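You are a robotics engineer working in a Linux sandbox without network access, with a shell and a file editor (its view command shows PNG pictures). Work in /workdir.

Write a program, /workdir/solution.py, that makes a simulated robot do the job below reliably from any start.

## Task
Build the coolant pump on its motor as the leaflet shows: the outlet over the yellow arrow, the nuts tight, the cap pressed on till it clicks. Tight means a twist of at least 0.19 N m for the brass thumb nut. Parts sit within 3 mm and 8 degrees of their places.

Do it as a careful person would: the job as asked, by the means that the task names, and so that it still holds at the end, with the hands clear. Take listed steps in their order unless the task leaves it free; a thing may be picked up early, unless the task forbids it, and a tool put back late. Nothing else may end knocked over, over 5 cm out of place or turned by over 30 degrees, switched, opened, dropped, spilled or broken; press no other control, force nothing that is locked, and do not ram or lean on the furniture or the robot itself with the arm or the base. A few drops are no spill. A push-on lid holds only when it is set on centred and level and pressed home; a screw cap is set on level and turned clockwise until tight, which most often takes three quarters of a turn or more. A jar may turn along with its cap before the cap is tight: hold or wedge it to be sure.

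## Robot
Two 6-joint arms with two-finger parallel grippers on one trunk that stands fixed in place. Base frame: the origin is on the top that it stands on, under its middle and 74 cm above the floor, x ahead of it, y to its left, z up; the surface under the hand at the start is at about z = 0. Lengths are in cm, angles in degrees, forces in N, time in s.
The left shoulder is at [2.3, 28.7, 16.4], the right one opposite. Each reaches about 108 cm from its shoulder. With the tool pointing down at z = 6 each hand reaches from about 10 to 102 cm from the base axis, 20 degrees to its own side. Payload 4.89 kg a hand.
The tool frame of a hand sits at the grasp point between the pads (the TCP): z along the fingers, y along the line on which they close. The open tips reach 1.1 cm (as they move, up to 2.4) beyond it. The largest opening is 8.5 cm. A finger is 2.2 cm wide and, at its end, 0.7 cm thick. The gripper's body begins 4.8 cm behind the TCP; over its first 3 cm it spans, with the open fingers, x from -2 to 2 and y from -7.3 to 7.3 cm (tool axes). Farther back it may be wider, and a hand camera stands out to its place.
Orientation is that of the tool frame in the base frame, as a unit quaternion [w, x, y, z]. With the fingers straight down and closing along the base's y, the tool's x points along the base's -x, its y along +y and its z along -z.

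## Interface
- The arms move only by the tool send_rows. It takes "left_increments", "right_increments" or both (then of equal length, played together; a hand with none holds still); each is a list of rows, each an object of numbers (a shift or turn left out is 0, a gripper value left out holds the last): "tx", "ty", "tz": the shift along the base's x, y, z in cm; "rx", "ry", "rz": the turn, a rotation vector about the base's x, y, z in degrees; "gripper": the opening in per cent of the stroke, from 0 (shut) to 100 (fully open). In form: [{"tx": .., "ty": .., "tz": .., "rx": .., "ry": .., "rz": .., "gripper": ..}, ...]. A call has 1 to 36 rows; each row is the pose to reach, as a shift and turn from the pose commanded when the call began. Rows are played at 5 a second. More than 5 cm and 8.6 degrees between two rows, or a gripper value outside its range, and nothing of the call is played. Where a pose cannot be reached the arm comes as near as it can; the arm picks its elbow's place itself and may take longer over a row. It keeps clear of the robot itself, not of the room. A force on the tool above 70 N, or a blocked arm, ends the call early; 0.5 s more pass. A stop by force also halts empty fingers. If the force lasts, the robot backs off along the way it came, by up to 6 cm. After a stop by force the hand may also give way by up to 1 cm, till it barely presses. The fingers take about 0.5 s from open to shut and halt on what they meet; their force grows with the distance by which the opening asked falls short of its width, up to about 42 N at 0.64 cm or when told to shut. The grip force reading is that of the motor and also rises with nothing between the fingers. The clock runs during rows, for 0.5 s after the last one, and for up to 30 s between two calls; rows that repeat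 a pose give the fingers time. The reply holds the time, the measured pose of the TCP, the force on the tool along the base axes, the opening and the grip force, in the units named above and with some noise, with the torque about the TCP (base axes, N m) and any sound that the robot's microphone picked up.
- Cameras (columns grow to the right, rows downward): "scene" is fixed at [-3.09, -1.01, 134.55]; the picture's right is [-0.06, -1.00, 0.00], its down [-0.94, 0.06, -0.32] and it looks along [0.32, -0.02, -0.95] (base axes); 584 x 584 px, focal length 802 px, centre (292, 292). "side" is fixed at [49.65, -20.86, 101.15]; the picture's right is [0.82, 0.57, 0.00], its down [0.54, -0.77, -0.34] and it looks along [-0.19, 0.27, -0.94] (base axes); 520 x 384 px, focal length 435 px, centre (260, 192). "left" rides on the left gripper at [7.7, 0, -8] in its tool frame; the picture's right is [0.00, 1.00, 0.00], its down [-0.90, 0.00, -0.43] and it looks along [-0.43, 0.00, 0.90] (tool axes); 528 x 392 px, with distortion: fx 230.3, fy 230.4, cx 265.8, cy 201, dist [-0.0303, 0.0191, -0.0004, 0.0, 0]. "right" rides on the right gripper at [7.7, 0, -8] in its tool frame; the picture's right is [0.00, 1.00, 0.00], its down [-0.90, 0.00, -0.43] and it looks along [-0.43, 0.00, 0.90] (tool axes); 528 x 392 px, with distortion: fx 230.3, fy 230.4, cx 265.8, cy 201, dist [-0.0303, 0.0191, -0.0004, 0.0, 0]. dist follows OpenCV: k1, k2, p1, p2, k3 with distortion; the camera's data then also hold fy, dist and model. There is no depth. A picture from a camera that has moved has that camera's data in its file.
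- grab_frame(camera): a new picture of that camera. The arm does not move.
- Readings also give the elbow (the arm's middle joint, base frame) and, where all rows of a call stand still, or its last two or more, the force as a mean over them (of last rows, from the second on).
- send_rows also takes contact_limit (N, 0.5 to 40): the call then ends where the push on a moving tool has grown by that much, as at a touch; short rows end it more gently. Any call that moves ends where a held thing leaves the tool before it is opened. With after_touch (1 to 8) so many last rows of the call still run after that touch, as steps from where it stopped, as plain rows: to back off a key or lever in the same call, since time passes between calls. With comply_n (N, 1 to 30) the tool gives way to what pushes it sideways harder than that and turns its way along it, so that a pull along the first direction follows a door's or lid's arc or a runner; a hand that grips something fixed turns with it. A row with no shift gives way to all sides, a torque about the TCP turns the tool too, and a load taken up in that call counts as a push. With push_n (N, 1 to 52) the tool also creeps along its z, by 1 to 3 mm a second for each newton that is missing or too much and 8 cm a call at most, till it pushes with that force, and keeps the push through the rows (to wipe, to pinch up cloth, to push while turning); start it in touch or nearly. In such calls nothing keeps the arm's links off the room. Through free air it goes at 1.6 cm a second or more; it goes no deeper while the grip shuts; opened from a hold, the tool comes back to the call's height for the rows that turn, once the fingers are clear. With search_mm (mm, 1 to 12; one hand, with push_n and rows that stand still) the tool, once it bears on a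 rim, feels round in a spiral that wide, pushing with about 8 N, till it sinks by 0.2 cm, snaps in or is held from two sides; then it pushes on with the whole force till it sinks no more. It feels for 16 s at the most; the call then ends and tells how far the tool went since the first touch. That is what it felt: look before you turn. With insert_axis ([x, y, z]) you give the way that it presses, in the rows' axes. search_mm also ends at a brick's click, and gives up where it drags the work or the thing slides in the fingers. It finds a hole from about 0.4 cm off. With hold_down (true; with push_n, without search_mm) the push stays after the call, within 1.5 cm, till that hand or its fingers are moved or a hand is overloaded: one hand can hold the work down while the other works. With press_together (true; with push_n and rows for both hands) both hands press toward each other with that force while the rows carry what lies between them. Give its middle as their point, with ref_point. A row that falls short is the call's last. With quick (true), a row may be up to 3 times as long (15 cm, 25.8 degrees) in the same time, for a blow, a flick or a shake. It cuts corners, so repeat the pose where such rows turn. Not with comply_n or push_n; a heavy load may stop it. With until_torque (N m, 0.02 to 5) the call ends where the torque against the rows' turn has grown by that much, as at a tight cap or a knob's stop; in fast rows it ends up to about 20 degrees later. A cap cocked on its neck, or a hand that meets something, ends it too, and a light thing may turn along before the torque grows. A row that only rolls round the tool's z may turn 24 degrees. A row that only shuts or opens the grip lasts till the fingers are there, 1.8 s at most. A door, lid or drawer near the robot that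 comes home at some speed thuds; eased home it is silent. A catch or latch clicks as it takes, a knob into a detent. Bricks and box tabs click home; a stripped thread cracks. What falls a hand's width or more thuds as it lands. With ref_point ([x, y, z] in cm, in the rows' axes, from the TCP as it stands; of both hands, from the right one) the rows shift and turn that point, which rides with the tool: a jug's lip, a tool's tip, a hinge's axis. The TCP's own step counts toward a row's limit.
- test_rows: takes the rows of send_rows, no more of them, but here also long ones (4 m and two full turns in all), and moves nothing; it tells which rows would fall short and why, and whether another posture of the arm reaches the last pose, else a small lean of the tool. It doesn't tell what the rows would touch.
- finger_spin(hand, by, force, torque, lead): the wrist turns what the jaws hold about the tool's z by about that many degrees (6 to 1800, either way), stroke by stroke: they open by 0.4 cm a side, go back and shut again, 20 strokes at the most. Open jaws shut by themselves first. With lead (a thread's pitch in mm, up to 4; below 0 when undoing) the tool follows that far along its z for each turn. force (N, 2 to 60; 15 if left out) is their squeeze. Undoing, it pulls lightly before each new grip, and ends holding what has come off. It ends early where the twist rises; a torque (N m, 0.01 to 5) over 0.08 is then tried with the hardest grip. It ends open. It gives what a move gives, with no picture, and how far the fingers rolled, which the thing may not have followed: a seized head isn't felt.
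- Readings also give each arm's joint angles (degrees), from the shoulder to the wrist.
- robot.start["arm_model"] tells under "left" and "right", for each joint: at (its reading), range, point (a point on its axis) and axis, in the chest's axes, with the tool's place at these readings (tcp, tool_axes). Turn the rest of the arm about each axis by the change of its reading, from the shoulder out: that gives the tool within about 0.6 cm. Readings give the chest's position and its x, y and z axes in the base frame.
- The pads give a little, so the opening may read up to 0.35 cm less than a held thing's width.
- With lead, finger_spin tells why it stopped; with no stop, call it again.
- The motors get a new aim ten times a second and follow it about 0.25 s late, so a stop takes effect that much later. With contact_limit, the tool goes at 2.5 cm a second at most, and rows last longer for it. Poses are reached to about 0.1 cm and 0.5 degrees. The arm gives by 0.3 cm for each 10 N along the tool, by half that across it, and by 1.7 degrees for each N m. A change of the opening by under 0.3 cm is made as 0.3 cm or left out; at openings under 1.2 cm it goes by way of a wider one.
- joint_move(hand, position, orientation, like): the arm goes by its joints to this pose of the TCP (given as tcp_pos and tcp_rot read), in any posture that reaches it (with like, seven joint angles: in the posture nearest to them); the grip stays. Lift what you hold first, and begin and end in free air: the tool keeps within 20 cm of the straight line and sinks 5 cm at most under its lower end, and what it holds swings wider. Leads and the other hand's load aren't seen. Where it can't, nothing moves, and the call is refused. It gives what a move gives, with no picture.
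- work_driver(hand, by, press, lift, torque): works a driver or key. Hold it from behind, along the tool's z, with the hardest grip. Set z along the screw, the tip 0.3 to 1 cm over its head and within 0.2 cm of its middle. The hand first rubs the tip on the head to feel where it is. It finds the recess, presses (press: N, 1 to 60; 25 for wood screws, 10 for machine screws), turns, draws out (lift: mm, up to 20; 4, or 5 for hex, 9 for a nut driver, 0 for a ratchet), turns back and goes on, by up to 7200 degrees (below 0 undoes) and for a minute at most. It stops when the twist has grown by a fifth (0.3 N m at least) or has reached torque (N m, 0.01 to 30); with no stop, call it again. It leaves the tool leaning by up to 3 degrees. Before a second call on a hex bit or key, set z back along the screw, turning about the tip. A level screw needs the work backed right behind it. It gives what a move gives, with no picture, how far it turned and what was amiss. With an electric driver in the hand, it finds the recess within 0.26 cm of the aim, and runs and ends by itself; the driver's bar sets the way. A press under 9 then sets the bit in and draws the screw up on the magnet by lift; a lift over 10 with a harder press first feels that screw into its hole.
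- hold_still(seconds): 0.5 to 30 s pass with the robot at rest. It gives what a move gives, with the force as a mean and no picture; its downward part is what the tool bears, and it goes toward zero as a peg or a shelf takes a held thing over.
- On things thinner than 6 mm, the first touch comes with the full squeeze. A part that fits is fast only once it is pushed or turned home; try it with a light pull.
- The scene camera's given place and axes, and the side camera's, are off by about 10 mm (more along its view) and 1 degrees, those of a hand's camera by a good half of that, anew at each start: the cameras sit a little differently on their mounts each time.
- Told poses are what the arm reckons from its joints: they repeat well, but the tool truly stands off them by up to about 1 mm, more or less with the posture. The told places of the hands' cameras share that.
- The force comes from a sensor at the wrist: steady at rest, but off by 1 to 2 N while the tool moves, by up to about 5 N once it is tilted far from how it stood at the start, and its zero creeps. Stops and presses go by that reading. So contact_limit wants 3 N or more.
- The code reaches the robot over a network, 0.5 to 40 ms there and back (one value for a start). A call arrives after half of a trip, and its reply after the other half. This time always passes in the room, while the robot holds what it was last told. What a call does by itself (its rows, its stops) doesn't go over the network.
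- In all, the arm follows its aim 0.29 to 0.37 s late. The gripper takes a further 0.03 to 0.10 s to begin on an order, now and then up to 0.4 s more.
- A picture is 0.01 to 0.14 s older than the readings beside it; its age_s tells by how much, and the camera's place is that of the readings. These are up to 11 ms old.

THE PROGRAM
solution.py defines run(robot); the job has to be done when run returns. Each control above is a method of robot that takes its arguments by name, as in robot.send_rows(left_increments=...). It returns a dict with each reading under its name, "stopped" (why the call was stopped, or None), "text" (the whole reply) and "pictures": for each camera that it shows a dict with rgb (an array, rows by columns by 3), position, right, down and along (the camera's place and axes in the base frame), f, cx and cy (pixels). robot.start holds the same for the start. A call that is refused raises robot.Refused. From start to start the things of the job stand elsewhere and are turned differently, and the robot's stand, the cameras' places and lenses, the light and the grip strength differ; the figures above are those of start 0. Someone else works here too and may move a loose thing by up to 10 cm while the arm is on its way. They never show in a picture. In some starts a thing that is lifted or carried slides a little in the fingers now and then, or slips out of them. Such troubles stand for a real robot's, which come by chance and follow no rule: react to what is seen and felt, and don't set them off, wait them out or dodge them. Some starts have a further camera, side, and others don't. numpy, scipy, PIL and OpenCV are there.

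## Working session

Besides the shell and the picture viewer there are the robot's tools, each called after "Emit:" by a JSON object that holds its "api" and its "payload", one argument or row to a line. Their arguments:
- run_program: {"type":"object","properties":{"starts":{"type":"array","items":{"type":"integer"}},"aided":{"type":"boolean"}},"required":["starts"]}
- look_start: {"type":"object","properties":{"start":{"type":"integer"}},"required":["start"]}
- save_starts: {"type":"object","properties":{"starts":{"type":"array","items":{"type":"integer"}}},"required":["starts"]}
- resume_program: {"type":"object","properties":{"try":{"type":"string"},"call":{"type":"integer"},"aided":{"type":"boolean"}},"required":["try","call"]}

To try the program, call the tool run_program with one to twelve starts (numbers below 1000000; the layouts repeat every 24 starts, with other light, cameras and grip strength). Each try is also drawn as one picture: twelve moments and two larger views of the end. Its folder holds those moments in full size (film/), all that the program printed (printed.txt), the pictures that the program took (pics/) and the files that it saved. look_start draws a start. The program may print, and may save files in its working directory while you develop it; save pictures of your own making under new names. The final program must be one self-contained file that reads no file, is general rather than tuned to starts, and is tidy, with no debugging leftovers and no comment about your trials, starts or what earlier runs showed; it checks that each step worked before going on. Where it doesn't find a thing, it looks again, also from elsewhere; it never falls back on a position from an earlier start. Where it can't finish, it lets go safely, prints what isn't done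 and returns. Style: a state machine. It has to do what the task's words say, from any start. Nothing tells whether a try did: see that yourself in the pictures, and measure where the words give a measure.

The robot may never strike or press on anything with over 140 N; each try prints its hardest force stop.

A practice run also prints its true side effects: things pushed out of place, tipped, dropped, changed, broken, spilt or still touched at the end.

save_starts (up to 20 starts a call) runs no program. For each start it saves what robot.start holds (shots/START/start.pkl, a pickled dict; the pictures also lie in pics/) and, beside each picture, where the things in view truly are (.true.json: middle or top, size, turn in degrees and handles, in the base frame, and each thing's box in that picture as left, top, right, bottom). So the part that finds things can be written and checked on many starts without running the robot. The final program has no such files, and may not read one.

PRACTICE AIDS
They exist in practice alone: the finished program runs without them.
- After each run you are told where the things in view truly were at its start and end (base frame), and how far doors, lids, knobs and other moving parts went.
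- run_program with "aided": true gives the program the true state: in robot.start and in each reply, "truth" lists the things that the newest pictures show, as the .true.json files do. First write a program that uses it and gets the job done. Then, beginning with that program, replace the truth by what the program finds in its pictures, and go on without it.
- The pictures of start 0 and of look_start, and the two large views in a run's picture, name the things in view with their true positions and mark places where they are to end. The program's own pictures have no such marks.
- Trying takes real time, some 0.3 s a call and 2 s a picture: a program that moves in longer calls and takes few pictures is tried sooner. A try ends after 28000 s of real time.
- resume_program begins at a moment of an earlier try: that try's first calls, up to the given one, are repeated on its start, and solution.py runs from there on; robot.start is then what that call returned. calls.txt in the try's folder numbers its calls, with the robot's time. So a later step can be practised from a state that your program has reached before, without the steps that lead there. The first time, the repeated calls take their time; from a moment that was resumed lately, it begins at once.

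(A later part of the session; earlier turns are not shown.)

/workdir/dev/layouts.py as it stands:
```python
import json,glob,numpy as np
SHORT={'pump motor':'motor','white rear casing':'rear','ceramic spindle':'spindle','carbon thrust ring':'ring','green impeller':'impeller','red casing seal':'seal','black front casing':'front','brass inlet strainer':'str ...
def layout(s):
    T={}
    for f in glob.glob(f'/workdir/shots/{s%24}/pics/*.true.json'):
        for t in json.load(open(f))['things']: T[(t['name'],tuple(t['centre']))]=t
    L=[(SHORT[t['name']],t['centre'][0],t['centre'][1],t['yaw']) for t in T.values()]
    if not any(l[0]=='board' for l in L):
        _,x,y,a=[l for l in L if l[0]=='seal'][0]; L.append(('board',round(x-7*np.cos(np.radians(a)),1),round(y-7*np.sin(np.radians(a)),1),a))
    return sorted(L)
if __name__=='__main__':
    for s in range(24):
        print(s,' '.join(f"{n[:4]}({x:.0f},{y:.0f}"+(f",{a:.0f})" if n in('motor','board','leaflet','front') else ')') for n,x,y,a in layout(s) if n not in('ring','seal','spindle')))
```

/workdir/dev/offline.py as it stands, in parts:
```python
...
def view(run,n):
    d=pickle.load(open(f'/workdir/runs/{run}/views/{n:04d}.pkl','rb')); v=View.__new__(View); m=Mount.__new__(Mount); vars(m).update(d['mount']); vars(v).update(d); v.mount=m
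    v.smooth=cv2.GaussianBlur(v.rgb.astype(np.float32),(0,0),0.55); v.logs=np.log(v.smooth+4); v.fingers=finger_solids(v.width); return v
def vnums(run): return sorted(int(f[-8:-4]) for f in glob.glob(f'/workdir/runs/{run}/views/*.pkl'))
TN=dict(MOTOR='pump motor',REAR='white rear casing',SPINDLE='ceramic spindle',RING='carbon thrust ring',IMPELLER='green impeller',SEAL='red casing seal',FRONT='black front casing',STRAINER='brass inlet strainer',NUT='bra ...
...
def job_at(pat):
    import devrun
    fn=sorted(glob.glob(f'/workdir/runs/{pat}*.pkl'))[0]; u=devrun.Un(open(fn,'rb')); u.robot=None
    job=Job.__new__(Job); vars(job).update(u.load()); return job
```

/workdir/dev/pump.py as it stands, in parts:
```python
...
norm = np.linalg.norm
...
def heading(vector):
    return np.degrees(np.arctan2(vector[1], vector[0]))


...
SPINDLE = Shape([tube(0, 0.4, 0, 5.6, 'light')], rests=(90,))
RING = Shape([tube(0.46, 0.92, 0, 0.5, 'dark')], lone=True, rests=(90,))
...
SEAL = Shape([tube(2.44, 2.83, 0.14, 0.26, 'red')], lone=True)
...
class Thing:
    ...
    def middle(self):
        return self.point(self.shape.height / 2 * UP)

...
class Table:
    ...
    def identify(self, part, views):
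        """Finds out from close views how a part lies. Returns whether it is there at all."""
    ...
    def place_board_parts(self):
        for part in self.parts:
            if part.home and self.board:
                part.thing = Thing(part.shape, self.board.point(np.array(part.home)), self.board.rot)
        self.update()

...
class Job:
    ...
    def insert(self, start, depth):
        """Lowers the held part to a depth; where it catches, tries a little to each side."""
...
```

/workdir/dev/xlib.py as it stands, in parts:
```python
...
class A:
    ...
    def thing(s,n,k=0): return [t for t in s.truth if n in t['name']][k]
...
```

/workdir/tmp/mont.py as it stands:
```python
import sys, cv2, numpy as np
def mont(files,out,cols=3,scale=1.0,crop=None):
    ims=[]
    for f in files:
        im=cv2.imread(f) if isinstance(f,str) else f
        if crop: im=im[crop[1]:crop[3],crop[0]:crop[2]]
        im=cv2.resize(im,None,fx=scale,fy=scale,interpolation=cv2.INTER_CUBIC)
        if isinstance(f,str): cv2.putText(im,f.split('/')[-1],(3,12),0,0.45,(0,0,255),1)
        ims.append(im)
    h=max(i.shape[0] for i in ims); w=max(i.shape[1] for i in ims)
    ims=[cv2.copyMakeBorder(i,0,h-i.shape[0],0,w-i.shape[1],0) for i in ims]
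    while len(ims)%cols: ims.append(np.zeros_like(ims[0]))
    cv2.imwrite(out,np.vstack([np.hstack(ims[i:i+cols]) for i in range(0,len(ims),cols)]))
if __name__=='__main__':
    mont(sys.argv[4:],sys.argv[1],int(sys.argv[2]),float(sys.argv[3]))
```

```bash
cd /workdir && cat dev/devrun.py dev/exp2.py dev/offline.py dev/ed.py tmp/crop.py tmp/res.py; ls; ls runs 2>/dev/null | tail -5
```

```text
"""Development wrapper: logs, checkpoints, resume."""
import sys,pickle,time,io,traceback,os,glob
import numpy as np
import pump as P
np.set_printoptions(suppress=True,precision=2,linewidth=200)
SH={k:v for k,v in vars(P).items() if isinstance(v,P.Shape)}
SN={id(v):k for k,v in SH.items()}
TN=dict(MOTOR='pump motor',REAR='white rear casing',SPINDLE='ceramic spindle',RING='carbon thrust ring',IMPELLER='green impeller',SEAL='red casing seal',FRONT='black front casing',STRAINER='brass inlet strainer',NUT='brass thumb nut',CAP='orange inlet cap',BOARD='pump parts board')
class Pk(pickle.Pickler):
    def persistent_id(s,o):
        if isinstance(o,P.Shape) and id(o) in SN: return SN[id(o)]
        if isinstance(o,Spy): return 'robot'
class Un(pickle.Unpickler):
    robot=None
    def persistent_load(s,k): return s.robot if k=='robot' else SH[k]
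def f(x):
    if isinstance(x,(float,np.floating)): return f'{x:.2f}'
    if isinstance(x,(list,tuple)): return '['+' '.join(map(f,x))+']'
    if isinstance(x,np.ndarray): return f(x.tolist())
    return str(x)
class Spy:
    def __init__(s,robot):
        s.r=robot; s.start=robot.start; s.Refused=robot.Refused; s.n=0; s.t=0; s.truth=robot.start.get('truth'); s.out=open('log.txt','w',buffering=1); s.t0=time.time()
    def log(s,*a): print(f'{s.n:4d} {s.t:6.1f}',*map(f,a),file=s.out)
    def __getattr__(s,name):
        def call(**k):
            try: r=getattr(s.r,name)(**k)
            finally: s.n+=1
            s.t=r.get('time_s',s.t)
            if r.get('pictures') and r.get('truth'): s.truth=r['truth']
            if name not in('grab_frame','test_rows'):
                h='left' if 'left_increments' in k or k.get('hand')=='left' else 'right' if name!='hold_still' else getattr(s,'last','left'); s.last=h
                rows=k.get(h+'_increments',[]); o={a:b for a,b in k.items() if 'increments' not in a}
                extra=[l for l in r['text'].splitlines() if any(w in l.lower() for w in('sound','heard','click','thud','crack','micro','short'))]
                s.log('   >',h[0],len(rows),{a:round(b,2) for a,b in rows[-1].items() if abs(b)>.005} if rows else name,o or '',r[h+'_tcp_pos'],'F',r[h+'_ft_force'],'Tz',r[h+'_ft_torque'][2],'w',r[h+'_gripper_width'],'g',r[h+'_grasp_force'],(r['stopped'] or '')[:60],*extra)
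                if 'left the' in (r['stopped'] or ''): s.log('TEXT',r['text'].replace('\n',' | '))
            elif name=='test_rows' and 'fall short' in r['text']: s.log('   test',r['text'][:200].replace('\n',' '))
            return r
        return call
    def true(s,shape,pos):
        n=TN.get(SN.get(id(shape),'MOTOR')); T=s.truth['things'] if isinstance(s.truth,dict) else s.truth
        c=[t for t in T or [] if t['name']==n]
        if not c: return ''
        t=min(c,key=lambda t:np.linalg.norm(np.array(t['centre'])-pos)); p=np.array(t['centre'],float); y=t['yaw']
        if n=='pump motor': p-=P.turn('z',y)@[-.65,.55,0]; y+=30
        if 'front' in n: p-=P.turn('z',y)@[.54,1.11,0]; y+=30
        return f"true {p[0]:.2f} {p[1]:.2f} z{t['foot_top_z']} yaw {y:.0f} tilt {t['tilt']}"
def setup(robot):
    spy=Spy(robot); rec=[]
    fit0,search0,look0=P.fit,P.Plan.search,P.Hand.look
    def fit(things,views,*a,**k):
        before=[t.pos.copy() for t in things]; q=fit0(things,views,*a,**k)
        for t,b,x in zip(things,before,q): spy.log('  fit',SN.get(id(t.shape),'PUMP'),f'{len(views)}v q',x,t.pos,'moved',t.pos-b,'yaw',t.yaw,'tilt',t.tilt,spy.true(t.shape,t.pos))
        if k.get('mount_freedom') is not None: spy.log('  mounts',*[m.error for m in dict.fromkeys(v.mount for v in views)])
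        return q
    def search(self,shape,*a,**k):
        r=search0(self,shape,*a,**k); spy.log('  search',SN.get(id(shape),'PUMP'),*[f'{s:.2f}@{t.middle[0]:.1f},{t.middle[1]:.1f}/{t.tilt:.0f}' for s,t in r]); return r
    def look(self):
        v=look0(self); spy.log('  look',self.name)
        d=dict(vars(v)); d.pop('smooth'); d.pop('logs'); d.pop('fingers'); d['mount']=dict(vars(v.mount)); d['truth']=spy.truth
        os.makedirs('views',exist_ok=True); pickle.dump(d,open(f'views/{spy.n:04d}.pkl','wb')); return v
    cm0=P.colour_match
    def cm(t,*a,**k):
        r=cm0(t,*a,**k); spy.log('  colour',SN.get(id(t.shape),'PUMP'),r); return r
    P.colour_match=cm
    id0=P.Table.identify
    def identify(self,part,views):
        g=part.thing.middle; log=spy.log; shares=[]
        def quiet(*a):
            if a[0]=='  fit': shares.append(f'{a[9]:.0f}:{a[3]:.2f}' if 0 else f'{a[10]:.0f}:{a[3]:.2f}')
        spy.log=quiet
        try: r=id0(self,part,views)
        finally: del spy.log
        t=part.thing; spy.log('IDENT',part.name,len(views),'v',*( [t.middle,'low',t.hull()[:,2].min(),'tilt',t.tilt] if t else ['none',g]),'|',spy.true(part.shape,g),'|',*shares); return r
    P.Table.identify=identify
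    P.fit,P.Plan.search,P.Hand.look=fit,search,look
    P.Job.note=lambda self,*a:spy.log('  note',*a)
    def wrap(name):
        m=getattr(P.Job,name)
        def g(self):
            spy.log('STATE',name,self.part.name if self.part else '',self.hand.name,f'real {time.time()-spy.t0:.0f}')
            os.makedirs('ck',exist_ok=True); Pk(open(f'ck/{spy.n:04d}_{name}.pkl','wb')).dump({k:(v.__name__ if callable(v) else v) for k,v in vars(self).items()})
            if STOP and STOP(self,name): raise SystemExit
            try: return m(self)
            except P.Setback as e: spy.log('SETBACK',e,'|',spy.true(self.part.shape,self.hand.pose[0]) if self.part else ''); raise
        g.__name__=name; setattr(P.Job,name,g)
    for name in STATES:
        if hasattr(P.Job,name): wrap(name)
    return spy
STATES='survey choose pick place check run_down tighten press_cap search finish give_up recover put_back set_upright examine'.split()
STOP=None
def run(robot,resume=None,body=None):
    spy=setup(robot)
    try:
        if resume:
            fn,=glob.glob(f'/workdir/runs/{resume}*.pkl'); u=Un(open(fn,'rb')); u.robot=spy
            job=P.Job.__new__(P.Job); vars(job).update(u.load()); spy.n=int(os.path.basename(fn)[:4])
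            if body: body(job,spy)
            else: job.run(getattr(job,os.path.basename(fn)[5:-4]))
        elif body: body(P.Job(spy),spy)
        else: P.Job(spy).run()
    except SystemExit: pass
    except Exception:
        spy.log(traceback.format_exc()); print(traceback.format_exc().splitlines()[-1])
    spy.log('END',f'real {time.time()-spy.t0:.0f}')
"""Drops parts on purpose and lets the program get them back."""
import numpy as np, pump as P, os, devrun
from pump import *
def body(job,spy):
    s=int(abs(spy.start['left_tcp_pos'][0])*1000+abs(spy.start['right_tcp_pos'][1])*100); rng=np.random.default_rng(s+SEED)
    job.survey(); t=job.table
    parts=[t.parts[k] for k in (0,1,2,3,5,7,10,11)]; parts=[parts[k] for k in rng.permutation(len(parts))]
    count=[0]; fresh=[]
    look0=P.Hand.look; seen=[]
    def look(self):
        v=look0(self); seen.append(spy.truth['things'] if isinstance(spy.truth,dict) else spy.truth); return v
    P.Hand.look=look
    P.Table.review=lambda self,v,c,r=P.Table.review:(r(self,v,c),fresh.extend(x for T in seen[-len(v):] for x in T))
    def choose():
        part=job.part
        if fresh:
            name=devrun.TN[devrun.SN[id(part.shape)]]; known=[p.thing.middle for p in t.parts if p.thing and p is not part and p.shape is part.shape]
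            c=[x for x in fresh if x['name']==name and all(norm(np.array(x['centre'])-k)>1.2 for k in known)]; fresh.clear()
            if c and part.doubtful:
                p=np.array(c[-1]['centre'],float); ok=bool(part.thing) and norm((part.thing.middle-p)[:2])<2.5
                spy.log('RES search',part.name,'OK' if ok else 'WRONG',part.thing and part.thing.middle,'true',p,c[-1]['tilt'])
                if not ok: part.thing=Thing(part.shape,at_height(p,0)); part.home=None; t.update()
        if t.missing(): return job.survey
        return job.examine if part.doubtful else job.set_upright if part.thing.tilt>20 else job.pick
    def place():
        hand,part=job.hand,job.part
        job.sight_load(hand.look()); spy.log('RES held',part.name,count[0],'tilt',job.held.carried(*hand.pose).tilt,spy.true(part.shape,hand.pose[0]),'setbacks',job.setbacks)
        if count[0]>=DROPS or spy.t>LIMIT: job.put_down(*job.source); part.doubtful=False; return None
        count[0]+=1; job.setbacks=0
        if count[0]>1 or part.shape not in (SPINDLE,RING,SEAL):
            for _ in range(30):
                pos=at_height(hand.aim[0],rng.uniform(9,18))+polar(rng.uniform(0,6),rng.uniform(0,360)); rot=pointing(rng.uniform(0,360),rng.uniform(35,75))@turn('z',180*rng.integers(2))
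                if hand.reaches((pos,rot),2) and norm((pos-t.pump.pos)[:2])>10: hand.travel(pos,rot); break
        hand.load=hand.load[:0]; job.held=None; part.stage=LOOSE
        hand.set_width(min(part.width+3,8.5)); spy.log('RES dropped',part.name); job.withdraw(); return job.search
    choose.__name__='choose'; job.choose=choose; job.place=place; job.give_up=lambda: spy.log('RES FAILED',job.part.name)
    for part in parts:
        if spy.t>LIMIT: break
        job.part=part; count[0]=0; job.setbacks=0; job.PATIENCE=3
        job.run(job.pick)
        if job.held: job.release(LOOSE)
        if not part.thing: t.parts.remove(part); t.update()
        part.doubtful=False
SEED=0; DROPS=2; LIMIT=600
import sys,pickle,glob,time; sys.path[:0]=['/workdir/dev','/workdir/tmp']
from pump import *
from layouts import layout
from mont import mont
np.set_printoptions(suppress=True,precision=3,linewidth=170)
class Fake:
    Refused=RuntimeError
    def __init__(s,start): s.start=start
    def grab_frame(s,camera): return dict(pictures={camera:s.pic})
def load(path):
    D=pickle.load(open(path,'rb')); r=Fake(D['start']); cell=Cell(r); V=[]
    for d in D['shots']:
        cell.reply=d['reply']; r.pic=d['picture']
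        V.append(next(h for h in cell.hands if h.name==d['hand']).look())
    return cell,V
def surveys(pat='0*'):
    for f in sorted(glob.glob(f'/workdir/runs/{pat}/survey.pkl')): yield int(f.split('start')[1].split('/')[0]),f
def bgr(v): return np.ascontiguousarray(v.rgb[:,:,::-1])
def truth(s,n):
    o=[]
    for m,x,y,a in layout(s):
        if m==n:
            p=np.array([x,y,0.])
            if n=='motor': p=p-turn('z',a)@[-.65,.55,0]; a+=30
            if n=='front': p=p-turn('z',a)@[.54,1.11,0]; a+=30
            o.append((p,a))
    return o
def overlay(v,things,screens=(),S=4,box=None):
    im=cv2.resize(bgr(v),None,fx=S,fy=S,interpolation=cv2.INTER_CUBIC); allp=[]
    for th in things:
        p,sl,off,st=trace(th,v,1.5,[o for o in screens if o is not th])
        px=v.project(p); allp.append(px)
        for q,o,s_ in zip(px,off,st):
            cv2.circle(im,tuple(np.int32((q+0.5)*S-0.5+0.5)),1,(0,255,0) if s_>.5 and abs(o)<.6 else (0,0,255),-1)
    if box is None:
        P=np.vstack(allp)
        if not len(P): return im[:10,:10]
        box=np.r_[np.maximum(P.min(0)-12,0),P.max(0)+12]
    x0,y0,x1,y1=np.int32(np.array(box)*S)
    return im[y0:y1,x0:x1]
def view(run,n):
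    d=pickle.load(open(f'/workdir/runs/{run}/views/{n:04d}.pkl','rb')); v=View.__new__(View); m=Mount.__new__(Mount); vars(m).update(d['mount']); vars(v).update(d); v.mount=m
    v.smooth=cv2.GaussianBlur(v.rgb.astype(np.float32),(0,0),0.55); v.logs=np.log(v.smooth+4); v.fingers=finger_solids(v.width); return v
def vnums(run): return sorted(int(f[-8:-4]) for f in glob.glob(f'/workdir/runs/{run}/views/*.pkl'))
TN=dict(MOTOR='pump motor',REAR='white rear casing',SPINDLE='ceramic spindle',RING='carbon thrust ring',IMPELLER='green impeller',SEAL='red casing seal',FRONT='black front casing',STRAINER='brass inlet strainer',NUT='brass thumb nut',CAP='orange inlet cap',BOARD='pump parts board')
def true_things(v,key):
    T=v.truth['things'] if isinstance(v.truth,dict) else v.truth; o=[]
    for t in T:
        if t['name']==TN[key]:
            p=np.array(t['centre'],float); y=t['yaw']; p[2]=t['foot_top_z'][0]
            if key=='MOTOR': p-=turn('z',y)@[-.65,.55,0]; y+=30
            if key=='FRONT': p-=turn('z',y)@[.54,1.11,0]; y+=30
            o.append(Thing(globals()[key],p,turn('z',y)))
    return o
def show(ims,cols=3,out='/workdir/tmp/o.png',w=None):
    if w: ims=[cv2.resize(i,None,fx=w/max(i.shape[:2]),fy=w/max(i.shape[:2]),interpolation=cv2.INTER_AREA if max(i.shape[:2])>w else cv2.INTER_CUBIC) for i in ims]
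    mont(ims,out,cols)
def job_at(pat):
    import devrun
    fn=sorted(glob.glob(f'/workdir/runs/{pat}*.pkl'))[0]; u=devrun.Un(open(fn,'rb')); u.robot=None
    job=Job.__new__(Job); vars(job).update(u.load()); return job
def sub(p,a,b,c=1):
    p='/workdir/'+p; s=open(p).read(); assert s.count(a)>=1,(p,a); open(p,'w').write(s.replace(a,b) if c==0 else s.replace(a,b,c))
def cut(p,a,b,new):
    """Replaces the text from a up to (not including) b."""
    p='/workdir/'+p; s=open(p).read(); i=s.index(a); j=s.index(b,i+1) if b else len(s); open(p,'w').write(s[:i]+new+s[j:])
import sys; sys.path.insert(0,'/workdir/dev')
from offline import *
def crop(run,n,p,r=3.,S=200):
    v=view(run,n); c=v.project(np.array(p,float)); h=int(r*230/norm(v.eye-p)); im=cv2.copyMakeBorder(bgr(v),99,99,99,99,0); x,y=np.int32(c)+99
    return cv2.resize(im[y-h:y+h,x-h:x+h],(S,S),interpolation=cv2.INTER_CUBIC)
def last(run,n,k=4): return [m for m in vnums(run) if m<=n][-k:]
import sys,re
for run in sys.argv[1:]:
    print('==',run); last=None
    for l in open(f'/workdir/runs/{run}/log.txt'):
        l=l.strip(); n=l.split()[0] if l else ''
        if 'IDENT' in l:
            a,b,c=l.split('IDENT')[1].split('|'); sh=[(float(x.split(':')[1]),x.split(':')[0]) for x in c.split()]
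            s1=sorted(sh[::2],reverse=True)[:2]; s2=max(sh[1::2])
            a=re.sub(r'\[(\S+) (\S+) \S+\]',lambda m:f'{float(m[1]):.1f},{float(m[2]):.1f}',a); a=a.replace('thumb ','').replace('lower thrust ','')
            o='I'+a+'|'+re.sub(r' yaw \S+','',b).replace('true ','').replace('0 ',' ',0)+' '.join(f'{t}:{s}' for s,t in s1)+f' T{s2[1]}:{s2[0]}'
        elif 'RES search' in l:
            if 'OK' in l: continue
            o=l.split('RES ')[1]
        elif 'RES held' in l: o='HELD '+re.sub(r'true.*tilt','/',l.split('held')[1])
        elif 'RES FAILED' in l: o='FAILED'
        elif 'SETBACK' in l and 'made out' not in l: o='!'+l.split('SETBACK')[1].split('|')[0][:60]
        elif 'Traceback' in l: o=l
        else: continue
        if o[:22]!=last: print(n,o)
        last=o[:22]
dev
pics
runs
shots
solution.py
src
start0
tmp
030_start2
030_start22
030_start5
030_start7
030_start9
```

```bash
cd /workdir && python3 tmp/res.py 030_start12 030_start17 | cut -c1-170
```

```text
== 030_start12
71 HELD  lower thrust ring 0 tilt 0.09 / 0 setbacks 0
103 I ring 4 v 24.4,12.8 low 0.00 tilt 0.00 | 24.40 12.80 z[0.0, 0.5] tilt 0 0:0.62 0:0.62 T2:0.67
114 HELD  lower thrust ring 1 tilt 0.18 / 0 setbacks 0
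162 FAILED
171 HELD  strainer 0 tilt 0.09 / 0 setbacks 0
189 search strainer WRONG [43.67 -15.61 0.93] true [28.20 13.30 1.10] 180
199 I strainer 3 v 28.1,13.3 low 0.00 tilt 180.00 | 28.20 13.30 z[0.0, 2.1] tilt 180 180:0.69 0:0.39 T179:0.69
253 I strainer 4 v 21.6,29.6 low 0.00 tilt 72.00 | 21.60 29.60 z[-0.6, 2.4] tilt 72 72:0.44 90:0.36 T74:0.53
285 I strainer 4 v 18.3,30.1 low -0.00 tilt 72.00 | 18.30 30.10 z[-0.5, 2.3] tilt 72 72:0.53 90:0.38 T73:0.58
313 I strainer 4 v 18.3,29.8 low 0.00 tilt 72.00 | 18.30 29.80 z[-0.7, 2.5] tilt 72 72:0.57 180:0.23 T73:0.63
341 I strainer 4 v 18.4,30.0 low 0.00 tilt 72.00 | 18.30 30.10 z[-0.7, 2.5] tilt 72 72:0.53 180:0.27 T72:0.6
347 ! the strainer is not between the fingers 
376 I strainer 4 v 18.4,30.0 low 0.00 tilt 72.00 | 18.30 30.10 z[-0.7, 2.5] tilt 72 72:0.56 72:0.56 T74:0.58
408 I strainer 4 v 19.5,30.0 low 0.00 tilt 72.00 | 19.50 30.10 z[-0.7, 2.5] tilt 72 72:0.55 90:0.37 T74:0.57
414 ! the right arm fell short 
444 I strainer 4 v 19.5,30.0 low 0.00 tilt 72.00 | 19.50 30.10 z[-0.7, 2.5] tilt 72 72:0.52 72:0.51 T74:0.56
450 ! the right arm fell short 
480 I strainer 4 v 19.5,30.0 low 0.00 tilt 72.00 | 19.50 30.10 z[-0.7, 2.5] tilt 72 72:0.51 72:0.51 T74:0.5
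486 ! the right arm fell short 
486 FAILED
495 HELD  thumb nut 1 0 tilt 0.29 / 0 setbacks 0
526 I nut 1 4 v 44.5,-11.6 low 0.00 tilt 45.00 | 44.80 -11.70 z[-0.5, 2.9] tilt 90 45:0.32 0:0.25 T10:0.36
533 ! the thumb nut 1 is not between the fingers 
563 I nut 1 4 v 44.3,-11.7 low 0.00 tilt 90.00 | 44.80 -11.70 z[-0.5, 2.9] tilt 90 90:0.55 45:0.36 T90:0.57
589 I nut 1 3 v 51.9,-27.3 low -0.38 tilt 1.42 | 52.00 -27.30 z[0.0, 1.5] tilt 180 180:0.56 0:0.33 T1:0.68
598 HELD  thumb nut 1 1 tilt 0.90 / 179 setbacks 1
== 030_start17
73 HELD  seal 0 tilt 0.82 / 1 setbacks 0
97 I seal 3 v 18.7,1.8 low 1.65 tilt 0.79 | 18.70 1.80 z[1.4, 1.8] tilt 0 0:0.73 0:0.29 T1:0.85
106 HELD  seal 1 tilt 0.55 / 0 setbacks 0
169 FAILED
181 HELD  spindle 0 tilt 0.58 / 0 setbacks 0
210 I spindle 4 v 9.6,7.9 low 0.45 tilt 0.00 | 9.60 7.90 z[0.6, 6.2] tilt 0 0:0.82 0:0.68 T1:0.92
219 HELD  spindle 1 tilt 0.71 / 0 setbacks 0
252 I spindle 4 v 17.1,13.2 low 0.00 tilt 90.00 | 17.10 13.20 z[0.0, 0.8] tilt 90 90:0.47 90:0.46 T90:0.48
286 I spindle 4 v 16.0,32.9 low -0.06 tilt 0.20 | 16.00 32.90 z[0.0, 5.6] tilt 0 0:0.46 0:0.44 T3:0.46
295 HELD  spindle 2 tilt 0.88 / 1 setbacks 0
314 HELD  strainer 0 tilt 0.13 / 0 setbacks 0
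342 I strainer 4 v 42.5,-12.2 low 0.15 tilt 1.55 | 42.50 -12.20 z[0.0, 2.1] tilt 0 0:0.59 0:0.58 T2:0.73
352 HELD  strainer 1 tilt 0.15 / 0 setbacks 0
382 I strainer 4 v 39.2,-11.0 low 0.00 tilt 180.00 | 39.10 -11.00 z[0.0, 2.1] tilt 180 180:0.68 180:0.67 T178:0.7
411 I strainer 4 v 40.3,-6.2 low 0.00 tilt 72.00 | 40.30 -6.20 z[-0.7, 2.5] tilt 72 72:0.56 90:0.32 T74:0.63
441 I strainer 4 v 39.2,-6.0 low 0.00 tilt 72.00 | 39.20 -6.10 z[-0.7, 2.5] tilt 72 72:0.5 90:0.41 T76:0.55
468 I strainer 3 v 39.9,-6.0 low 0.11 tilt 0.24 | 39.90 -6.10 z[0.0, 2.1] tilt 0 0:0.73 0:0.69 T2:0.77
480 HELD  strainer 2 tilt 0.16 / 0 setbacks 0
495 HELD  cap 0 tilt 0.28 / 0 setbacks 0
513 search cap WRONG [51.14 -14.55 0.88] true [45.70 -16.50 5.90] 0
526 I cap 4 v 51.3,-14.5 low 0.13 tilt 3.05 | 45.70 -16.50 z[5.0, 6.8] tilt 0 180:0.49 0:0.37 T3:0.73
535 HELD  cap 1 tilt 0.23 / 180 setbacks 0
569 I cap 4 v 35.0,-12.0 low -0.06 tilt 87.13 | 34.90 -12.00 z[-0.5, 3.2] tilt 86 90:0.77 0:0.5 T87:0.89
569 ! no hand can set the cap upright 
614 FAILED
```

```bash
cd /workdir && grep -h -B6 -A1 "left the" runs/02[4-9]*/log.txt | grep -v "fit\|colour\|look\|search" | cut -c1-210 | grep -v TEXT | tail -40
```

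```text
 288  335.2    > r 1 {'tx': 0.03, 'ty': -0.03}  [46.92 -13.48 10.48] F [0.30 0.90 0.10] Tz 0.01 w 3.87 
 289  339.1    > r 16 {'tz': -7.5} {'contact_limit': 8} [46.97 -13.54 3.01] F [0.20 -0.50 0.90] Tz 0.02 w 3.87 
 291  340.2    > r 1 {}  [46.97 -13.54 3.01] F [0.30 -1.00 0.80] Tz 0.01 w 2.43 
 292  341.6    > r 4 {'tz': 5.0}  [46.93 -13.56 8.01] F [0.30 0.20 -0.60] Tz -0.01 w 0.00 stopped in row 4 (right hand): the held thing left the tool;
 292  341.6 SETBACK stopped in row 4 (right hand): the held thing left the tool; the commanded pose is now the measured one | true 47.00 -13.50 z[0.0, 1.5] yaw -51 tilt 0
 292  341.6 STATE recover thumb nut 2 right real 817
--
 282  335.7    > l 1 {'tx': 0.05, 'ty': 0.03}  [29.92 -37.01 3.00] F [0.50 0.30 0.50] Tz 0.00 w 3.89 
 283  336.5    > l 1 {'tx': 0.06, 'ty': -0.04}  [29.96 -37.12 2.99] F [0.30 0.30 0.40] Tz -0.01 w 3.89 
 284  337.4    > l 1 {'tx': 0.02, 'ty': 0.07, 'tz': 0.01}  [30.02 -36.99 3.00] F [0.10 0.20 0.30] Tz -0.01 w 3.89 
 285  338.4    > l 1 {}  [30.03 -36.99 3.01] F [0.30 0.50 0.70] Tz -0.01 w 2.48 
 286  340.1    > l 4 {'tz': 5.0}  [30.01 -36.99 8.05] F [0.50 0.60 -0.40] Tz -0.01 w 0.00 stopped in row 4 (left hand): the held thing left the tool; 
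 286  340.1 SETBACK stopped in row 4 (left hand): the held thing left the tool; the commanded pose is now the measured one | true 30.00 -37.10 z[0.0, 1.5] yaw 41 tilt 0
 286  340.1 STATE recover thumb nut 1 left real 778
--
 543  783.6    > r 1 {}  [51.44 22.50 3.83] F [-0.60 -0.20 0.60] Tz -0.01 w 2.12 g 40.80 
 544  785.1    > r 4 {'tz': 5.0}  [51.43 22.50 8.85] F [-0.60 0.20 -0.80] Tz -0.02 w 2.12 g 41.00 
 544  785.1 STATE place strainer right real 2519
 547  786.7    > r 12 {'tx': -27.96, 'ty': -10.71, 'tz': 15.02, 'rx': 0.28, 'rz': 25.72}  [40.74 20.49 18.26] F [0.30 0.50 0.60] Tz -0.01 w 0.00 g 31.50 stopped in row 5 (right hand): the held thing left the to
 547  786.7 SETBACK stopped in row 5 (right hand): the held thing left the tool; the commanded pose is now the measured one | true 51.40 22.50 z[5.0, 7.1] yaw 172 tilt 0
 547  786.7 STATE recover strainer right real 2522
--
 137  169.5    > r 1 {}  [27.86 -20.10 3.92] F [-0.90 -0.80 3.40] Tz 0.02 w 4.15 g 44.80 
 138  170.9    > r 4 {'tz': 5.0}  [27.81 -20.13 8.84] F [0.20 -0.30 -1.60] Tz -0.01 w 4.12 g 43.10 
 138  170.9 STATE place impeller right real 279
 141  172.9    > r 12 {'tx': -20.88, 'ty': 6.23, 'tz': 15.08, 'rx': -0.03, 'ry': 0.62, 'rz': -18.98}  [28.17 -11.02 23.72] F [0.30 -0.60 -1.20] Tz -0.01 w 0.00 g 36.00 stopped in row 6 (right hand): the held th
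 141  172.9 SETBACK stopped in row 6 (right hand): the held thing left the tool; the commanded pose is now the measured one | true 27.80 -20.10 z[5.0, 8.0] yaw 96 tilt 0
 141  172.9 STATE recover impeller right real 282
--
 272  302.7    > r 1 {}  [65.30 -21.53 2.97] F [2.30 0.30 1.60] Tz 0.04 w 2.40 g 45.10 
 273  304.2    > r 4 {'tz': 5.0}  [65.25 -21.50 7.93] F [0.90 -0.50 -0.80] Tz 0.00 w 2.40 g 44.70 
 273  304.2 STATE place thumb nut 1 right real 555
 276  306.0    > r 16 {'tx': -41.36, 'ty': 16.25, 'tz': 15.03, 'rx': 0.2, 'ry': -0.32, 'rz': 38.45}  [63.93 -20.21 20.24] F [0.70 0.20 0.50] Tz 0.02 w 0.00 g 34.20 stopped in row 5 (right hand): the held thing 
 276  306.0 SETBACK stopped in row 5 (right hand): the held thing left the tool; the commanded pose is now the measured one | true 64.70 -21.40 z[5.0, 6.5] yaw -50 tilt 0
 276  306.0 STATE recover thumb nut 1 right real 558
```

```bash
cd /workdir && grep -c "left the tool" runs/02[4-9]*/log.txt | grep -v ":0"; ls runs | grep -c "02[4-9]"; awk '$1>=253 && $1<=452' runs/030_start12/log.txt | grep -v "colour\|look\|search\|IDENT" | grep -A12 "STATE set_upright" | cut -c1-200 | head -90
```

```text
runs/027_start3/log.txt:3
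runs/027_start6/log.txt:3
runs/029_start1/log.txt:3
runs/029_start14/log.txt:3
runs/029_start16/log.txt:3
31
 253  271.1 STATE set_upright strainer left real 351
 255  276.9    > l 18 {'tx': -29.42, 'ty': -4.5, 'tz': 51.85, 'rz': -0.09}  [-7.38 25.58 69.86] F [0.00 -0.20 0.30] Tz -0.01 w 8.53 g 0.00 
 256  278.6    > r 5 {'rz': -96.88}  [-7.34 -25.53 69.80] F [-0.80 -0.40 0.20] Tz 0.00 w 8.53 g 0.00 
 258  284.6    > r 25 {'tx': 29.35, 'ty': 55.58, 'tz': -59.35}  [22.00 30.10 10.48] F [-0.30 -1.00 0.70] Tz 0.03 w 3.48 g 0.00 
 259  284.6   fit STRAINER 1v q 0.42 [21.05 28.89 0.60] moved [0.07 0.11 0.00] yaw 52.67 tilt 72.00 true 21.60 29.60 z[-0.6, 2.4] yaw 76 tilt 72
 260  285.5    > r 1 {'tx': 0.08, 'ty': 0.1}  [22.08 30.11 10.45] F [-0.50 -0.60 0.60] Tz 0.02 w 3.48 g 0.10 
 261  289.2    > r 15 {'tz': -7.31} {'contact_limit': 8} [22.05 30.19 3.15] F [-0.30 -0.60 0.40] Tz 0.01 w 3.48 g 0.10 
 262  289.2   fit STRAINER 1v q 0.36 [21.10 28.88 0.60] moved [0.04 -0.01 0.00] yaw 54.02 tilt 72.00 true 21.60 29.60 z[-0.6, 2.4] yaw 76 tilt 72
 263  290.4    > r 1 {}  [22.05 30.20 3.16] F [0.00 -0.20 1.00] Tz 0.01 w 2.12 g 30.70 
 264  291.9    > r 4 {'tz': 5.0}  [22.04 30.18 8.14] F [-0.40 0.00 0.00] Tz 0.02 w 2.12 g 31.10 
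 265  293.3    > r 3 {'rz': -52.75}  [22.04 30.18 8.11] F [-0.40 -0.30 -0.20] Tz 0.00 w 2.12 g 30.60 
 267  295.3    > r 6 {'tx': -1.73, 'ty': -0.2, 'tz': 2.31, 'rx': 0.03, 'ry': 18.16, 'rz': -1.3}  [20.42 30.00 10.43] F [0.60 -0.40 0.90] Tz 0.01 w 2.12 g 31.00 
 268  296.8    > r 4 {'tz': -6.02}  [20.32 29.96 4.42] F [0.90 -0.30 0.90] Tz 0.02 w 2.12 g 31.10 
--
 285  318.1 STATE set_upright strainer right real 401
 287  323.2    > r 14 {'tx': -0.14, 'ty': 0.17, 'tz': -0.5, 'rz': 96.8}  [18.97 30.14 10.48] F [-0.20 -0.30 1.00] Tz 0.04 w 3.52 g 0.10 
 288  323.2   fit STRAINER 1v q 0.48 [17.41 30.04 0.60] moved [0.10 0.06 0.00] yaw 5.69 tilt 72.00 true 18.30 30.10 z[-0.5, 2.3] yaw 0 tilt 72
 289  324.1    > r 1 {'tx': 0.1, 'ty': 0.05}  [19.06 30.18 10.46] F [-0.20 -0.50 0.90] Tz 0.02 w 3.52 g 0.00 
 290  327.8    > r 15 {'tz': -7.31} {'contact_limit': 8} [19.07 30.20 3.17] F [-0.30 -0.70 0.40] Tz 0.04 w 3.52 g 0.00 
 291  327.8   fit STRAINER 1v q 0.30 [17.48 30.02 0.60] moved [0.06 -0.02 0.00] yaw 5.02 tilt 72.00 true 18.30 30.10 z[-0.5, 2.3] yaw 0 tilt 72
 292  329.0    > r 1 {}  [19.07 30.20 3.16] F [-0.50 -0.40 0.80] Tz 0.05 w 2.15 g 31.00 
 293  330.5    > r 4 {'tz': 5.0}  [19.05 30.18 8.13] F [-0.20 -0.40 0.00] Tz 0.01 w 2.15 g 31.10 
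 295  332.5    > r 6 {'tx': 1.25, 'ty': -0.18, 'tz': 2.31, 'rx': -1.07, 'ry': 18.19, 'rz': -5.34}  [20.38 30.08 10.49] F [0.10 -0.50 0.80] Tz -0.01 w 2.15 g 30.80 
 296  334.0    > r 4 {'tz': -6.01}  [20.32 30.06 4.43] F [0.20 -0.50 0.60] Tz 0.00 w 2.15 g 30.60 
 297  335.9    > r 6 {'tz': -1.6} {'contact_limit': 4} [20.34 30.05 2.96] F [0.30 -1.30 4.60] Tz -0.01 w 2.15 g 30.60 
 298  337.0    > r 1 {'gripper': 34.12}  [20.34 30.05 2.86] F [1.10 -0.40 1.20] Tz 0.01 w 2.92 g 0.00 
 299  338.5    > r 4 {'tz': 7.61}  [20.31 30.02 10.48] F [0.60 -0.70 0.20] Tz -0.01 w 2.92 g 0.10 
--
 313  354.9 STATE set_upright strainer right real 445
 315  359.8    > r 13 {'tx': -0.19, 'ty': -0.32, 'tz': -0.5, 'rz': 82.05}  [18.94 29.71 10.43] F [-0.40 -0.40 0.40] Tz 0.01 w 3.55 g 0.10 
 316  359.8   fit STRAINER 1v q 0.46 [17.43 29.86 0.60] moved [0.14 -0.04 0.00] yaw -6.35 tilt 72.00 true 18.30 29.80 z[-0.7, 2.5] yaw 34 tilt 72
 317  360.7    > r 1 {'tx': 0.14, 'ty': -0.03}  [19.07 29.65 10.45] F [-0.70 -0.60 0.40] Tz 0.04 w 3.52 g 0.00 
 318  364.4    > r 15 {'tz': -7.31} {'contact_limit': 8} [19.07 29.67 3.17] F [-0.80 -0.30 0.40] Tz 0.03 w 3.52 g 0.10 
 319  364.4   fit STRAINER 1v q 0.30 [17.48 29.98 0.60] moved [0.05 0.12 0.00] yaw -10.43 tilt 72.00 true 18.30 29.80 z[-0.7, 2.5] yaw 34 tilt 72
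 320  365.6    > r 1 {}  [19.07 29.67 3.14] F [-0.90 -0.40 0.70] Tz 0.03 w 2.08 g 31.20 
 321  367.0    > r 4 {'tz': 5.0}  [19.06 29.66 8.18] F [-0.40 -0.60 0.20] Tz 0.01 w 2.08 g 30.70 
 323  369.1    > r 6 {'tx': 1.25, 'ty': 0.45, 'tz': 2.31, 'rx': 0.65, 'ry': 17.9, 'rz': 10.31}  [20.34 30.15 10.49] F [0.10 -0.40 0.90] Tz 0.01 w 2.08 g 30.70 
 324  370.6    > r 4 {'tz': -6.04}  [20.34 30.15 4.42] F [0.00 -0.40 0.70] Tz 0.01 w 2.08 g 31.30 
 325  372.5    > r 6 {'tz': -1.6} {'contact_limit': 4} [20.35 30.12 2.91] F [-0.40 -1.20 3.10] Tz 0.00 w 2.08 g 31.00 
 326  373.6    > r 1 {'gripper': 34.12}  [20.33 30.14 2.82] F [0.30 -0.60 0.80] Tz 0.00 w 2.88 g 0.10 
 327  375.0    > r 4 {'tz': 7.64}  [20.30 30.12 10.44] F [0.10 -0.20 -0.10] Tz 0.00 w 2.88 g 0.10 
--
 341  391.5 STATE set_upright strainer right real 483
 343  397.1    > r 16 {'tx': -0.09, 'ty': 0.06, 'tz': -0.5, 'rz': 89.65}  [19.07 30.07 10.44] F [-0.90 -0.30 0.40] Tz 0.04 w 3.48 g 0.10 
 344  397.1   fit STRAINER 1v q 0.45 [17.51 30.01 0.60] moved [0.12 0.04 0.00] yaw 2.66 tilt 72.00 true 18.30 30.10 z[-0.7, 2.5] yaw 43 tilt 72
 345  398.1    > r 1 {'tx': 0.12, 'ty': 0.04}  [19.17 30.10 10.46] F [-0.60 -0.50 0.50] Tz 0.04 w 3.48 g 0.10 
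 346  401.8    > r 15 {'tz': -7.31} {'contact_limit': 8} [19.17 30.14 3.20] F [-0.30 -0.50 0.70] Tz 0.02 w 3.48 g 0.00 
 347  401.8   fit STRAINER 1v q 0.22 [17.56 29.96 0.60] moved [0.06 -0.05 0.00] yaw 3.20 tilt 72.00 true 18.30 30.10 z[-0.7, 2.5] yaw 43 tilt 72
 347  401.8 SETBACK the strainer is not between the fingers | true 18.30 30.10 z[-0.7, 2.5] yaw 43 tilt 72
 347  401.8 STATE recover strainer right real 494
 348  403.3    > r 4 {'tz': 7.31}  [19.14 30.09 10.45] F [-1.00 -0.50 0.10] Tz 0.02 w 3.48 g 0.00 
 350  405.2    > r 6 {'tz': 17.5}  [19.13 30.08 27.94] F [-0.80 -0.70 0.00] Tz 0.01 w 8.53 g 0.00 
 352  406.8    > r 4 {'rz': 89.86}  [19.17 30.10 27.95] F [-0.60 -0.20 0.00] Tz 0.01 w 8.53 g 0.20 
 354  407.9    > r 2 {'rz': 0.13}  [19.17 30.11 27.95] F [-0.40 0.00 0.00] Tz 0.00 w 8.53 g 0.00 
 356  409.4    > r 4 {'rz': 90.06}  [19.18 30.10 27.92] F [0.00 -0.50 0.00] Tz 0.01 w 8.53 g 0.00 
--
 376  426.3 STATE set_upright strainer right real 522
 378  429.0    > r 2 {'tx': 0.53, 'ty': 0.05, 'tz': -0.5, 'rz': -0.12}  [19.02 30.12 10.43] F [-0.70 0.10 0.00] Tz 0.03 w 3.48 g 0.10 
 379  429.0   fit STRAINER 1v q 0.84 [17.33 29.95 0.60] moved [-0.04 -0.04 0.00] yaw 3.94 tilt 72.00 true 18.30 30.10 z[-0.7, 2.5] yaw 43 tilt 72
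 380  430.0    > r 1 {'tx': -0.04, 'ty': -0.02}  [19.02 30.12 10.44] F [-0.70 -0.30 -0.10] Tz 0.03 w 3.48 g 0.00 
 381  433.6    > r 15 {'tz': -7.31} {'contact_limit': 8} [19.01 30.07 3.18] F [-0.50 -0.30 -0.10] Tz 0.03 w 3.48 g 0.10 
 382  433.6   fit STRAINER 1v q 0.69 [17.32 29.94 0.60] moved [-0.01 -0.01 0.00] yaw 2.88 tilt 72.00 true 18.30 30.10 z[-0.7, 2.5] yaw 43 tilt 72
 383  434.6    > r 1 {'tx': -0.01, 'ty': -0.03}  [19.01 30.06 3.17] F [-0.20 -0.30 0.40] Tz 0.03 w 3.48 g 0.00 
 384  435.5    > r 1 {'tx': -0.08, 'ty': -0.04, 'tz': 0.02}  [18.92 29.97 3.18] F [-0.30 -0.50 0.10] Tz 0.04 w 3.48 g 0.00 
 385  436.4    > r 1 {'tx': 0.01, 'ty': 0.05, 'tz': 0.01}  [18.89 30.06 3.17] F [-0.50 -0.20 0.20] Tz 0.02 w 3.48 g 0.10 
 386  437.5    > r 1 {}  [18.89 30.06 3.17] F [-0.10 -0.20 0.40] Tz 0.03 w 2.08 g 31.00 
 387  439.0    > r 4 {'tz': 5.0}  [18.95 30.03 8.19] F [-0.60 -0.60 -0.70] Tz -0.01 w 2.08 g 30.40 
 388  441.4    > r 8 {'rz': -182.12}  [18.91 30.03 8.16] F [-0.40 -0.50 -0.60] Tz 0.01 w 2.08 g 31.10 
 390  442.9    > r 4 {'tx': -1.09, 'tz': 2.28, 'rx': 0.03, 'ry': -18.12, 'rz': -0.83}  [17.81 30.06 10.49] F [-1.10 0.40 -0.80] Tz -0.01 w 2.08 g 31.60 
--
 408  466.1 STATE set_upright strainer right real 567
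 410  472.6    > r 21 {'tx': 5.44, 'ty': -0.9, 'tz': 0.05, 'rx': -29.41, 'ry': -2.58, 'rz': 149.94}  [24.54 29.12 11.00] F [-1.30 0.20 -0.30] Tz 0.00 w 3.52 g 0.20 
 411  476.3    > r 15 {'tx': -6.78, 'ty': 0.91, 'tz': -0.55, 'rx': -53.68, 'ry': -5.07, 'rz': 104.25}  [17.73 30.08 10.48] F [-1.90 0.70 -0.10] Tz -0.03 w 3.52 g 0.10 
 412  476.3   fit STRAINER 1v q 0.46 [20.38 30.13 0.60] moved [-0.11 0.12 0.00] yaw -175.65 tilt 72.00 true 19.50 30.10 z[-0.7, 2.5] yaw -140 tilt 72
 413  477.2    > r 1 {'tx': -0.1, 'ty': 0.04}  [17.65 30.04 10.49] F [-1.50 1.00 -0.20] Tz -0.08 w 3.52 g 0.10 
 414  480.7    > r 16 {'tz': -7.68} {'contact_limit': 8} [17.64 30.05 4.14] F [-1.90 0.80 0.30] Tz -0.04 w 3.52 g 0.00  right hand out of reach, approached as far as the arm can: row 14 (row 14: the a
 414  480.7 SETBACK the right arm fell short | true 19.50 30.10 z[-0.7, 2.5] yaw -140 tilt 72
 414  480.7 STATE recover strainer right real 580
 415  482.2    > r 4 {'tz': 6.36}  [17.64 30.04 10.49] F [-1.60 1.10 -0.60] Tz -0.10 w 3.52 g 0.00 
 417  484.5    > r 6 {'tz': 17.5, 'rx': 0.12, 'ry': 34.91, 'rz': -0.04}  [17.68 30.10 28.02] F [-0.30 -0.30 -0.50] Tz -0.01 w 8.53 g 0.10 
 419  487.6    > r 12 {'rz': -270.1}  [17.68 30.10 27.99] F [-0.60 -0.30 -0.10] Tz 0.02 w 8.53 g 0.10 
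 421  488.8    > r 2 {'rz': 0.1}  [17.68 30.10 27.98] F [-0.60 0.00 -0.50] Tz 0.03 w 8.53 g 0.00 
 423  490.3    > r 4 {'rz': 90.1}  [17.67 30.10 27.98] F [-0.30 -0.40 -0.30] Tz 0.02 w 8.53 g 0.00 
--
 444  511.2 STATE set_upright strainer right real 616
 446  518.0    > r 22 {'tx': 0.01, 'ty': -0.05, 'tz': -1.26, 'rx': -43.38, 'ry': -7.01, 'rz': 153.08}  [19.39 29.99 9.78] F [-1.80 0.50 -0.70] Tz -0.02 w 3.48 g 0.10 
 447  519.2    > r 3 {'tx': -1.68, 'ty': 0.07, 'tz': 0.76, 'rx': -11.21, 'ry': -3.36, 'rz': 19.03}  [17.68 30.04 10.50] F [-1.80 0.70 0.00] Tz -0.06 w 3.48 g 0.10 
 448  519.2   fit STRAINER 1v q 0.51 [20.39 30.07 0.60] moved [-0.11 0.04 0.00] yaw -178.20 tilt 72.00 true 19.50 30.10 z[-0.7, 2.5] yaw -140 tilt 72
 449  520.2    > r 1 {'tx': -0.11, 'ty': 0.01}  [17.59 30.03 10.49] F [-1.30 0.60 -0.10] Tz -0.05 w 3.48 g 0.20 
 450  523.7    > r 16 {'tz': -7.68} {'contact_limit': 8} [17.63 30.10 4.26] F [-2.20 0.80 0.50] Tz -0.05 w 3.48 g 0.10  right hand out of reach, approached as far as the arm can: row 14 (row 14: the a
```

```bash
cd /workdir && cat > tmp/ident.py <<'E'
"""Re-runs every identify of some runs offline."""
import sys,re,os; sys.path.insert(0,'/workdir/dev')
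from offline import *
import pump as P, devrun
def cases(pat='030_*'):
    for d in sorted(glob.glob(f'/workdir/runs/{pat}')):
        run=os.path.basename(d); cks=sorted(int(os.path.basename(f)[:4]) for f in glob.glob(d+'/ck/*_examine.pkl')); vn=vnums(run)
        for l in open(d+'/log.txt'):
            if 'IDENT' in l:
                n=int(l.split()[0]); c=max(k for k in cks if k<n); yield run,c,[m for m in vn if c<m<=n]
def truth_of(views,part,job,near):
    name=devrun.TN[devrun.SN[id(part.shape)]]; T=views[-1].truth; T=T['things'] if isinstance(T,dict) else T
    c=[t for t in T if t['name']==name and norm((np.array(t['centre'])-near)[:2])<7]
    return min(c,key=lambda t:norm((np.array(t['centre'])-near)[:2])) if c else None
if __name__=='__main__':
    only=sys.argv[2:] ; k=0; part_no=int(sys.argv[1][0]); parts=int(sys.argv[1][2])
    for i,(run,c,ns) in enumerate(cases()):
        if i%parts!=part_no: continue
        job=job_at(f'{run}/ck/{c:04d}_examine'); part=job.part
        if only and not any(o in part.name for o in only): continue
        job.table.place_board_parts() if 0 else None
        V=[view(run,m) for m in ns]; g=part.thing.middle; t=truth_of(V,part,job,g); t0=time.time()
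        job.table.identify(part,V); th=part.thing
        s=f'{th.middle[0]:.1f},{th.middle[1]:.1f},{th.middle[2]:.2f} t{th.tilt:.0f} y{heading(th.rot[:,2]):.0f}' if th else 'none'
        ts=f"{t['centre'][0]:.1f},{t['centre'][1]:.1f},{t['centre'][2]:.1f} t{t['tilt']}" if t else 'none'
        ok=(not th and not t) or (th and t and norm(th.middle-t['centre'])<0.3 and abs(th.tilt-t['tilt'])<5) or (th and t and part.shape in(RING,SPINDLE,SEAL) and norm(th.middle-t['centre'])<0.3 and abs(180-th.tilt-t['tilt'])<5)
        print('ok ' if ok else 'BAD',run[4:],ns[-1],part.name[-8:],s,'|',ts,getattr(job.table,'dbg',''),flush=True)
E
(python3 tmp/ident.py 0/2 > tmp/i0.txt 2>&1 & python3 tmp/ident.py 1/2 > tmp/i1.txt 2>&1; wait); cat tmp/i0.txt tmp/i1.txt | cut -c1-3 | sort | uniq -c; cat tmp/i0.txt tmp/i1.txt | grep -v "^ok" | sort -k2,2 -k3,3n
```

```text
     44 BAD
     59 ok 
BAD start12 526 mb nut 1 44.5,-11.6,1.04 t45 y-86 | 44.8,-11.7,1.2 t90 
BAD start12 563 mb nut 1 44.3,-11.7,1.22 t90 y-4 | 44.8,-11.7,1.2 t90 
BAD start12 589 mb nut 1 51.9,-27.3,0.38 t1 y14 | 52.0,-27.3,0.8 t180 
BAD start17 526 cap 51.3,-14.5,1.08 t3 y-169 | 45.7,-16.5,5.9 t0 
BAD start19 585 r casing none | 51.9,27.0,7.0 t0 
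BAD start19 615 r casing none | 51.9,27.0,7.0 t0 
BAD start19 645 r casing none | 51.9,27.0,7.0 t0 
BAD start19 675 r casing none | 51.9,27.0,7.0 t0 
BAD start2 230 cap 17.3,-30.4,1.02 t176 y-107 | 19.9,-23.8,5.9 t0 
BAD start2 291 cap 18.9,-30.0,1.15 t0 y-143 | 18.9,-30.0,0.9 t180 
BAD start2 413 ust ring 35.6,27.6,0.94 t8 y160 | 35.7,27.6,0.9 t180 
BAD start2 456 ust ring 36.7,27.6,0.92 t6 y153 | 36.8,27.6,0.9 t180 
BAD start2 484 ust ring 36.8,27.6,0.92 t6 y155 | 36.8,27.6,0.9 t180 
BAD start2 570 ust ring none | 38.9,27.2,5.3 t180 
BAD start2 600 ust ring none | 38.9,27.2,5.3 t180 
BAD start2 630 ust ring none | 38.9,27.2,5.3 t180 
BAD start2 660 ust ring none | 38.9,27.2,5.3 t180 
BAD start22 414 cap 28.9,-28.5,1.12 t3 y113 | 28.9,-28.5,0.9 t180 
BAD start22 502 impeller 26.7,43.0,1.50 t0 y0 | 28.5,38.2,1.5 t0 
BAD start22 524 impeller 31.3,39.2,1.50 t0 y0 | 28.5,38.2,1.5 t0 
BAD start5 233 cap none | 31.2,-18.1,5.9 t0 
BAD start5 263 cap none | 31.2,-18.1,5.9 t0 
BAD start5 293 cap none | 31.2,-18.1,5.9 t0 
BAD start5 323 cap none | 31.2,-18.1,5.9 t0 
BAD start5 366 mb nut 1 none | 41.8,0.8,0.8 t0 
BAD start5 396 mb nut 1 none | 41.8,0.8,0.8 t0 
BAD start5 426 mb nut 1 none | 41.8,0.8,0.8 t0 
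BAD start5 456 mb nut 1 none | 41.8,0.8,0.8 t0 
BAD start5 497 strainer 51.5,24.8,1.12 t74 y163 | 52.8,25.4,1.1 t0 
BAD start5 531 strainer 46.2,27.0,1.26 t0 y168 | 52.8,25.4,1.1 t0 
BAD start5 573 strainer 46.9,28.1,1.05 t180 y-0 | 52.8,25.4,1.1 t0 
BAD start5 605 strainer 45.7,27.5,0.93 t72 y-10 | 52.8,25.4,1.1 t0 
BAD start5 652 strainer 46.0,27.1,1.16 t0 y-95 | 52.8,25.4,1.1 t0 
BAD start7 316 mb nut 1 none | 28.8,-2.1,5.7 t0 
BAD start7 344 mb nut 1 none | 28.8,-2.1,5.7 t0 
BAD start7 372 mb nut 1 none | 28.8,-2.1,5.7 t0 
BAD start7 400 mb nut 1 none | 28.8,-2.1,5.7 t0 
BAD start7 437 strainer 23.8,20.7,1.05 t180 y0 | 28.8,16.9,1.1 t0 
BAD start7 467 strainer 31.0,27.0,1.07 t180 y131 | none 
BAD start7 499 strainer 31.0,27.1,1.09 t180 y16 | none 
BAD start7 531 strainer 31.0,27.2,1.05 t180 y0 | none 
BAD start7 564 strainer 31.0,27.3,1.05 t180 y0 | none 
BAD start9 296 cap 37.2,3.1,1.16 t0 y-66 | 37.1,3.1,0.9 t180 
BAD start9 329 cap 52.3,-3.7,1.37 t93 y87 | 52.3,-3.8,1.3 t86 
```

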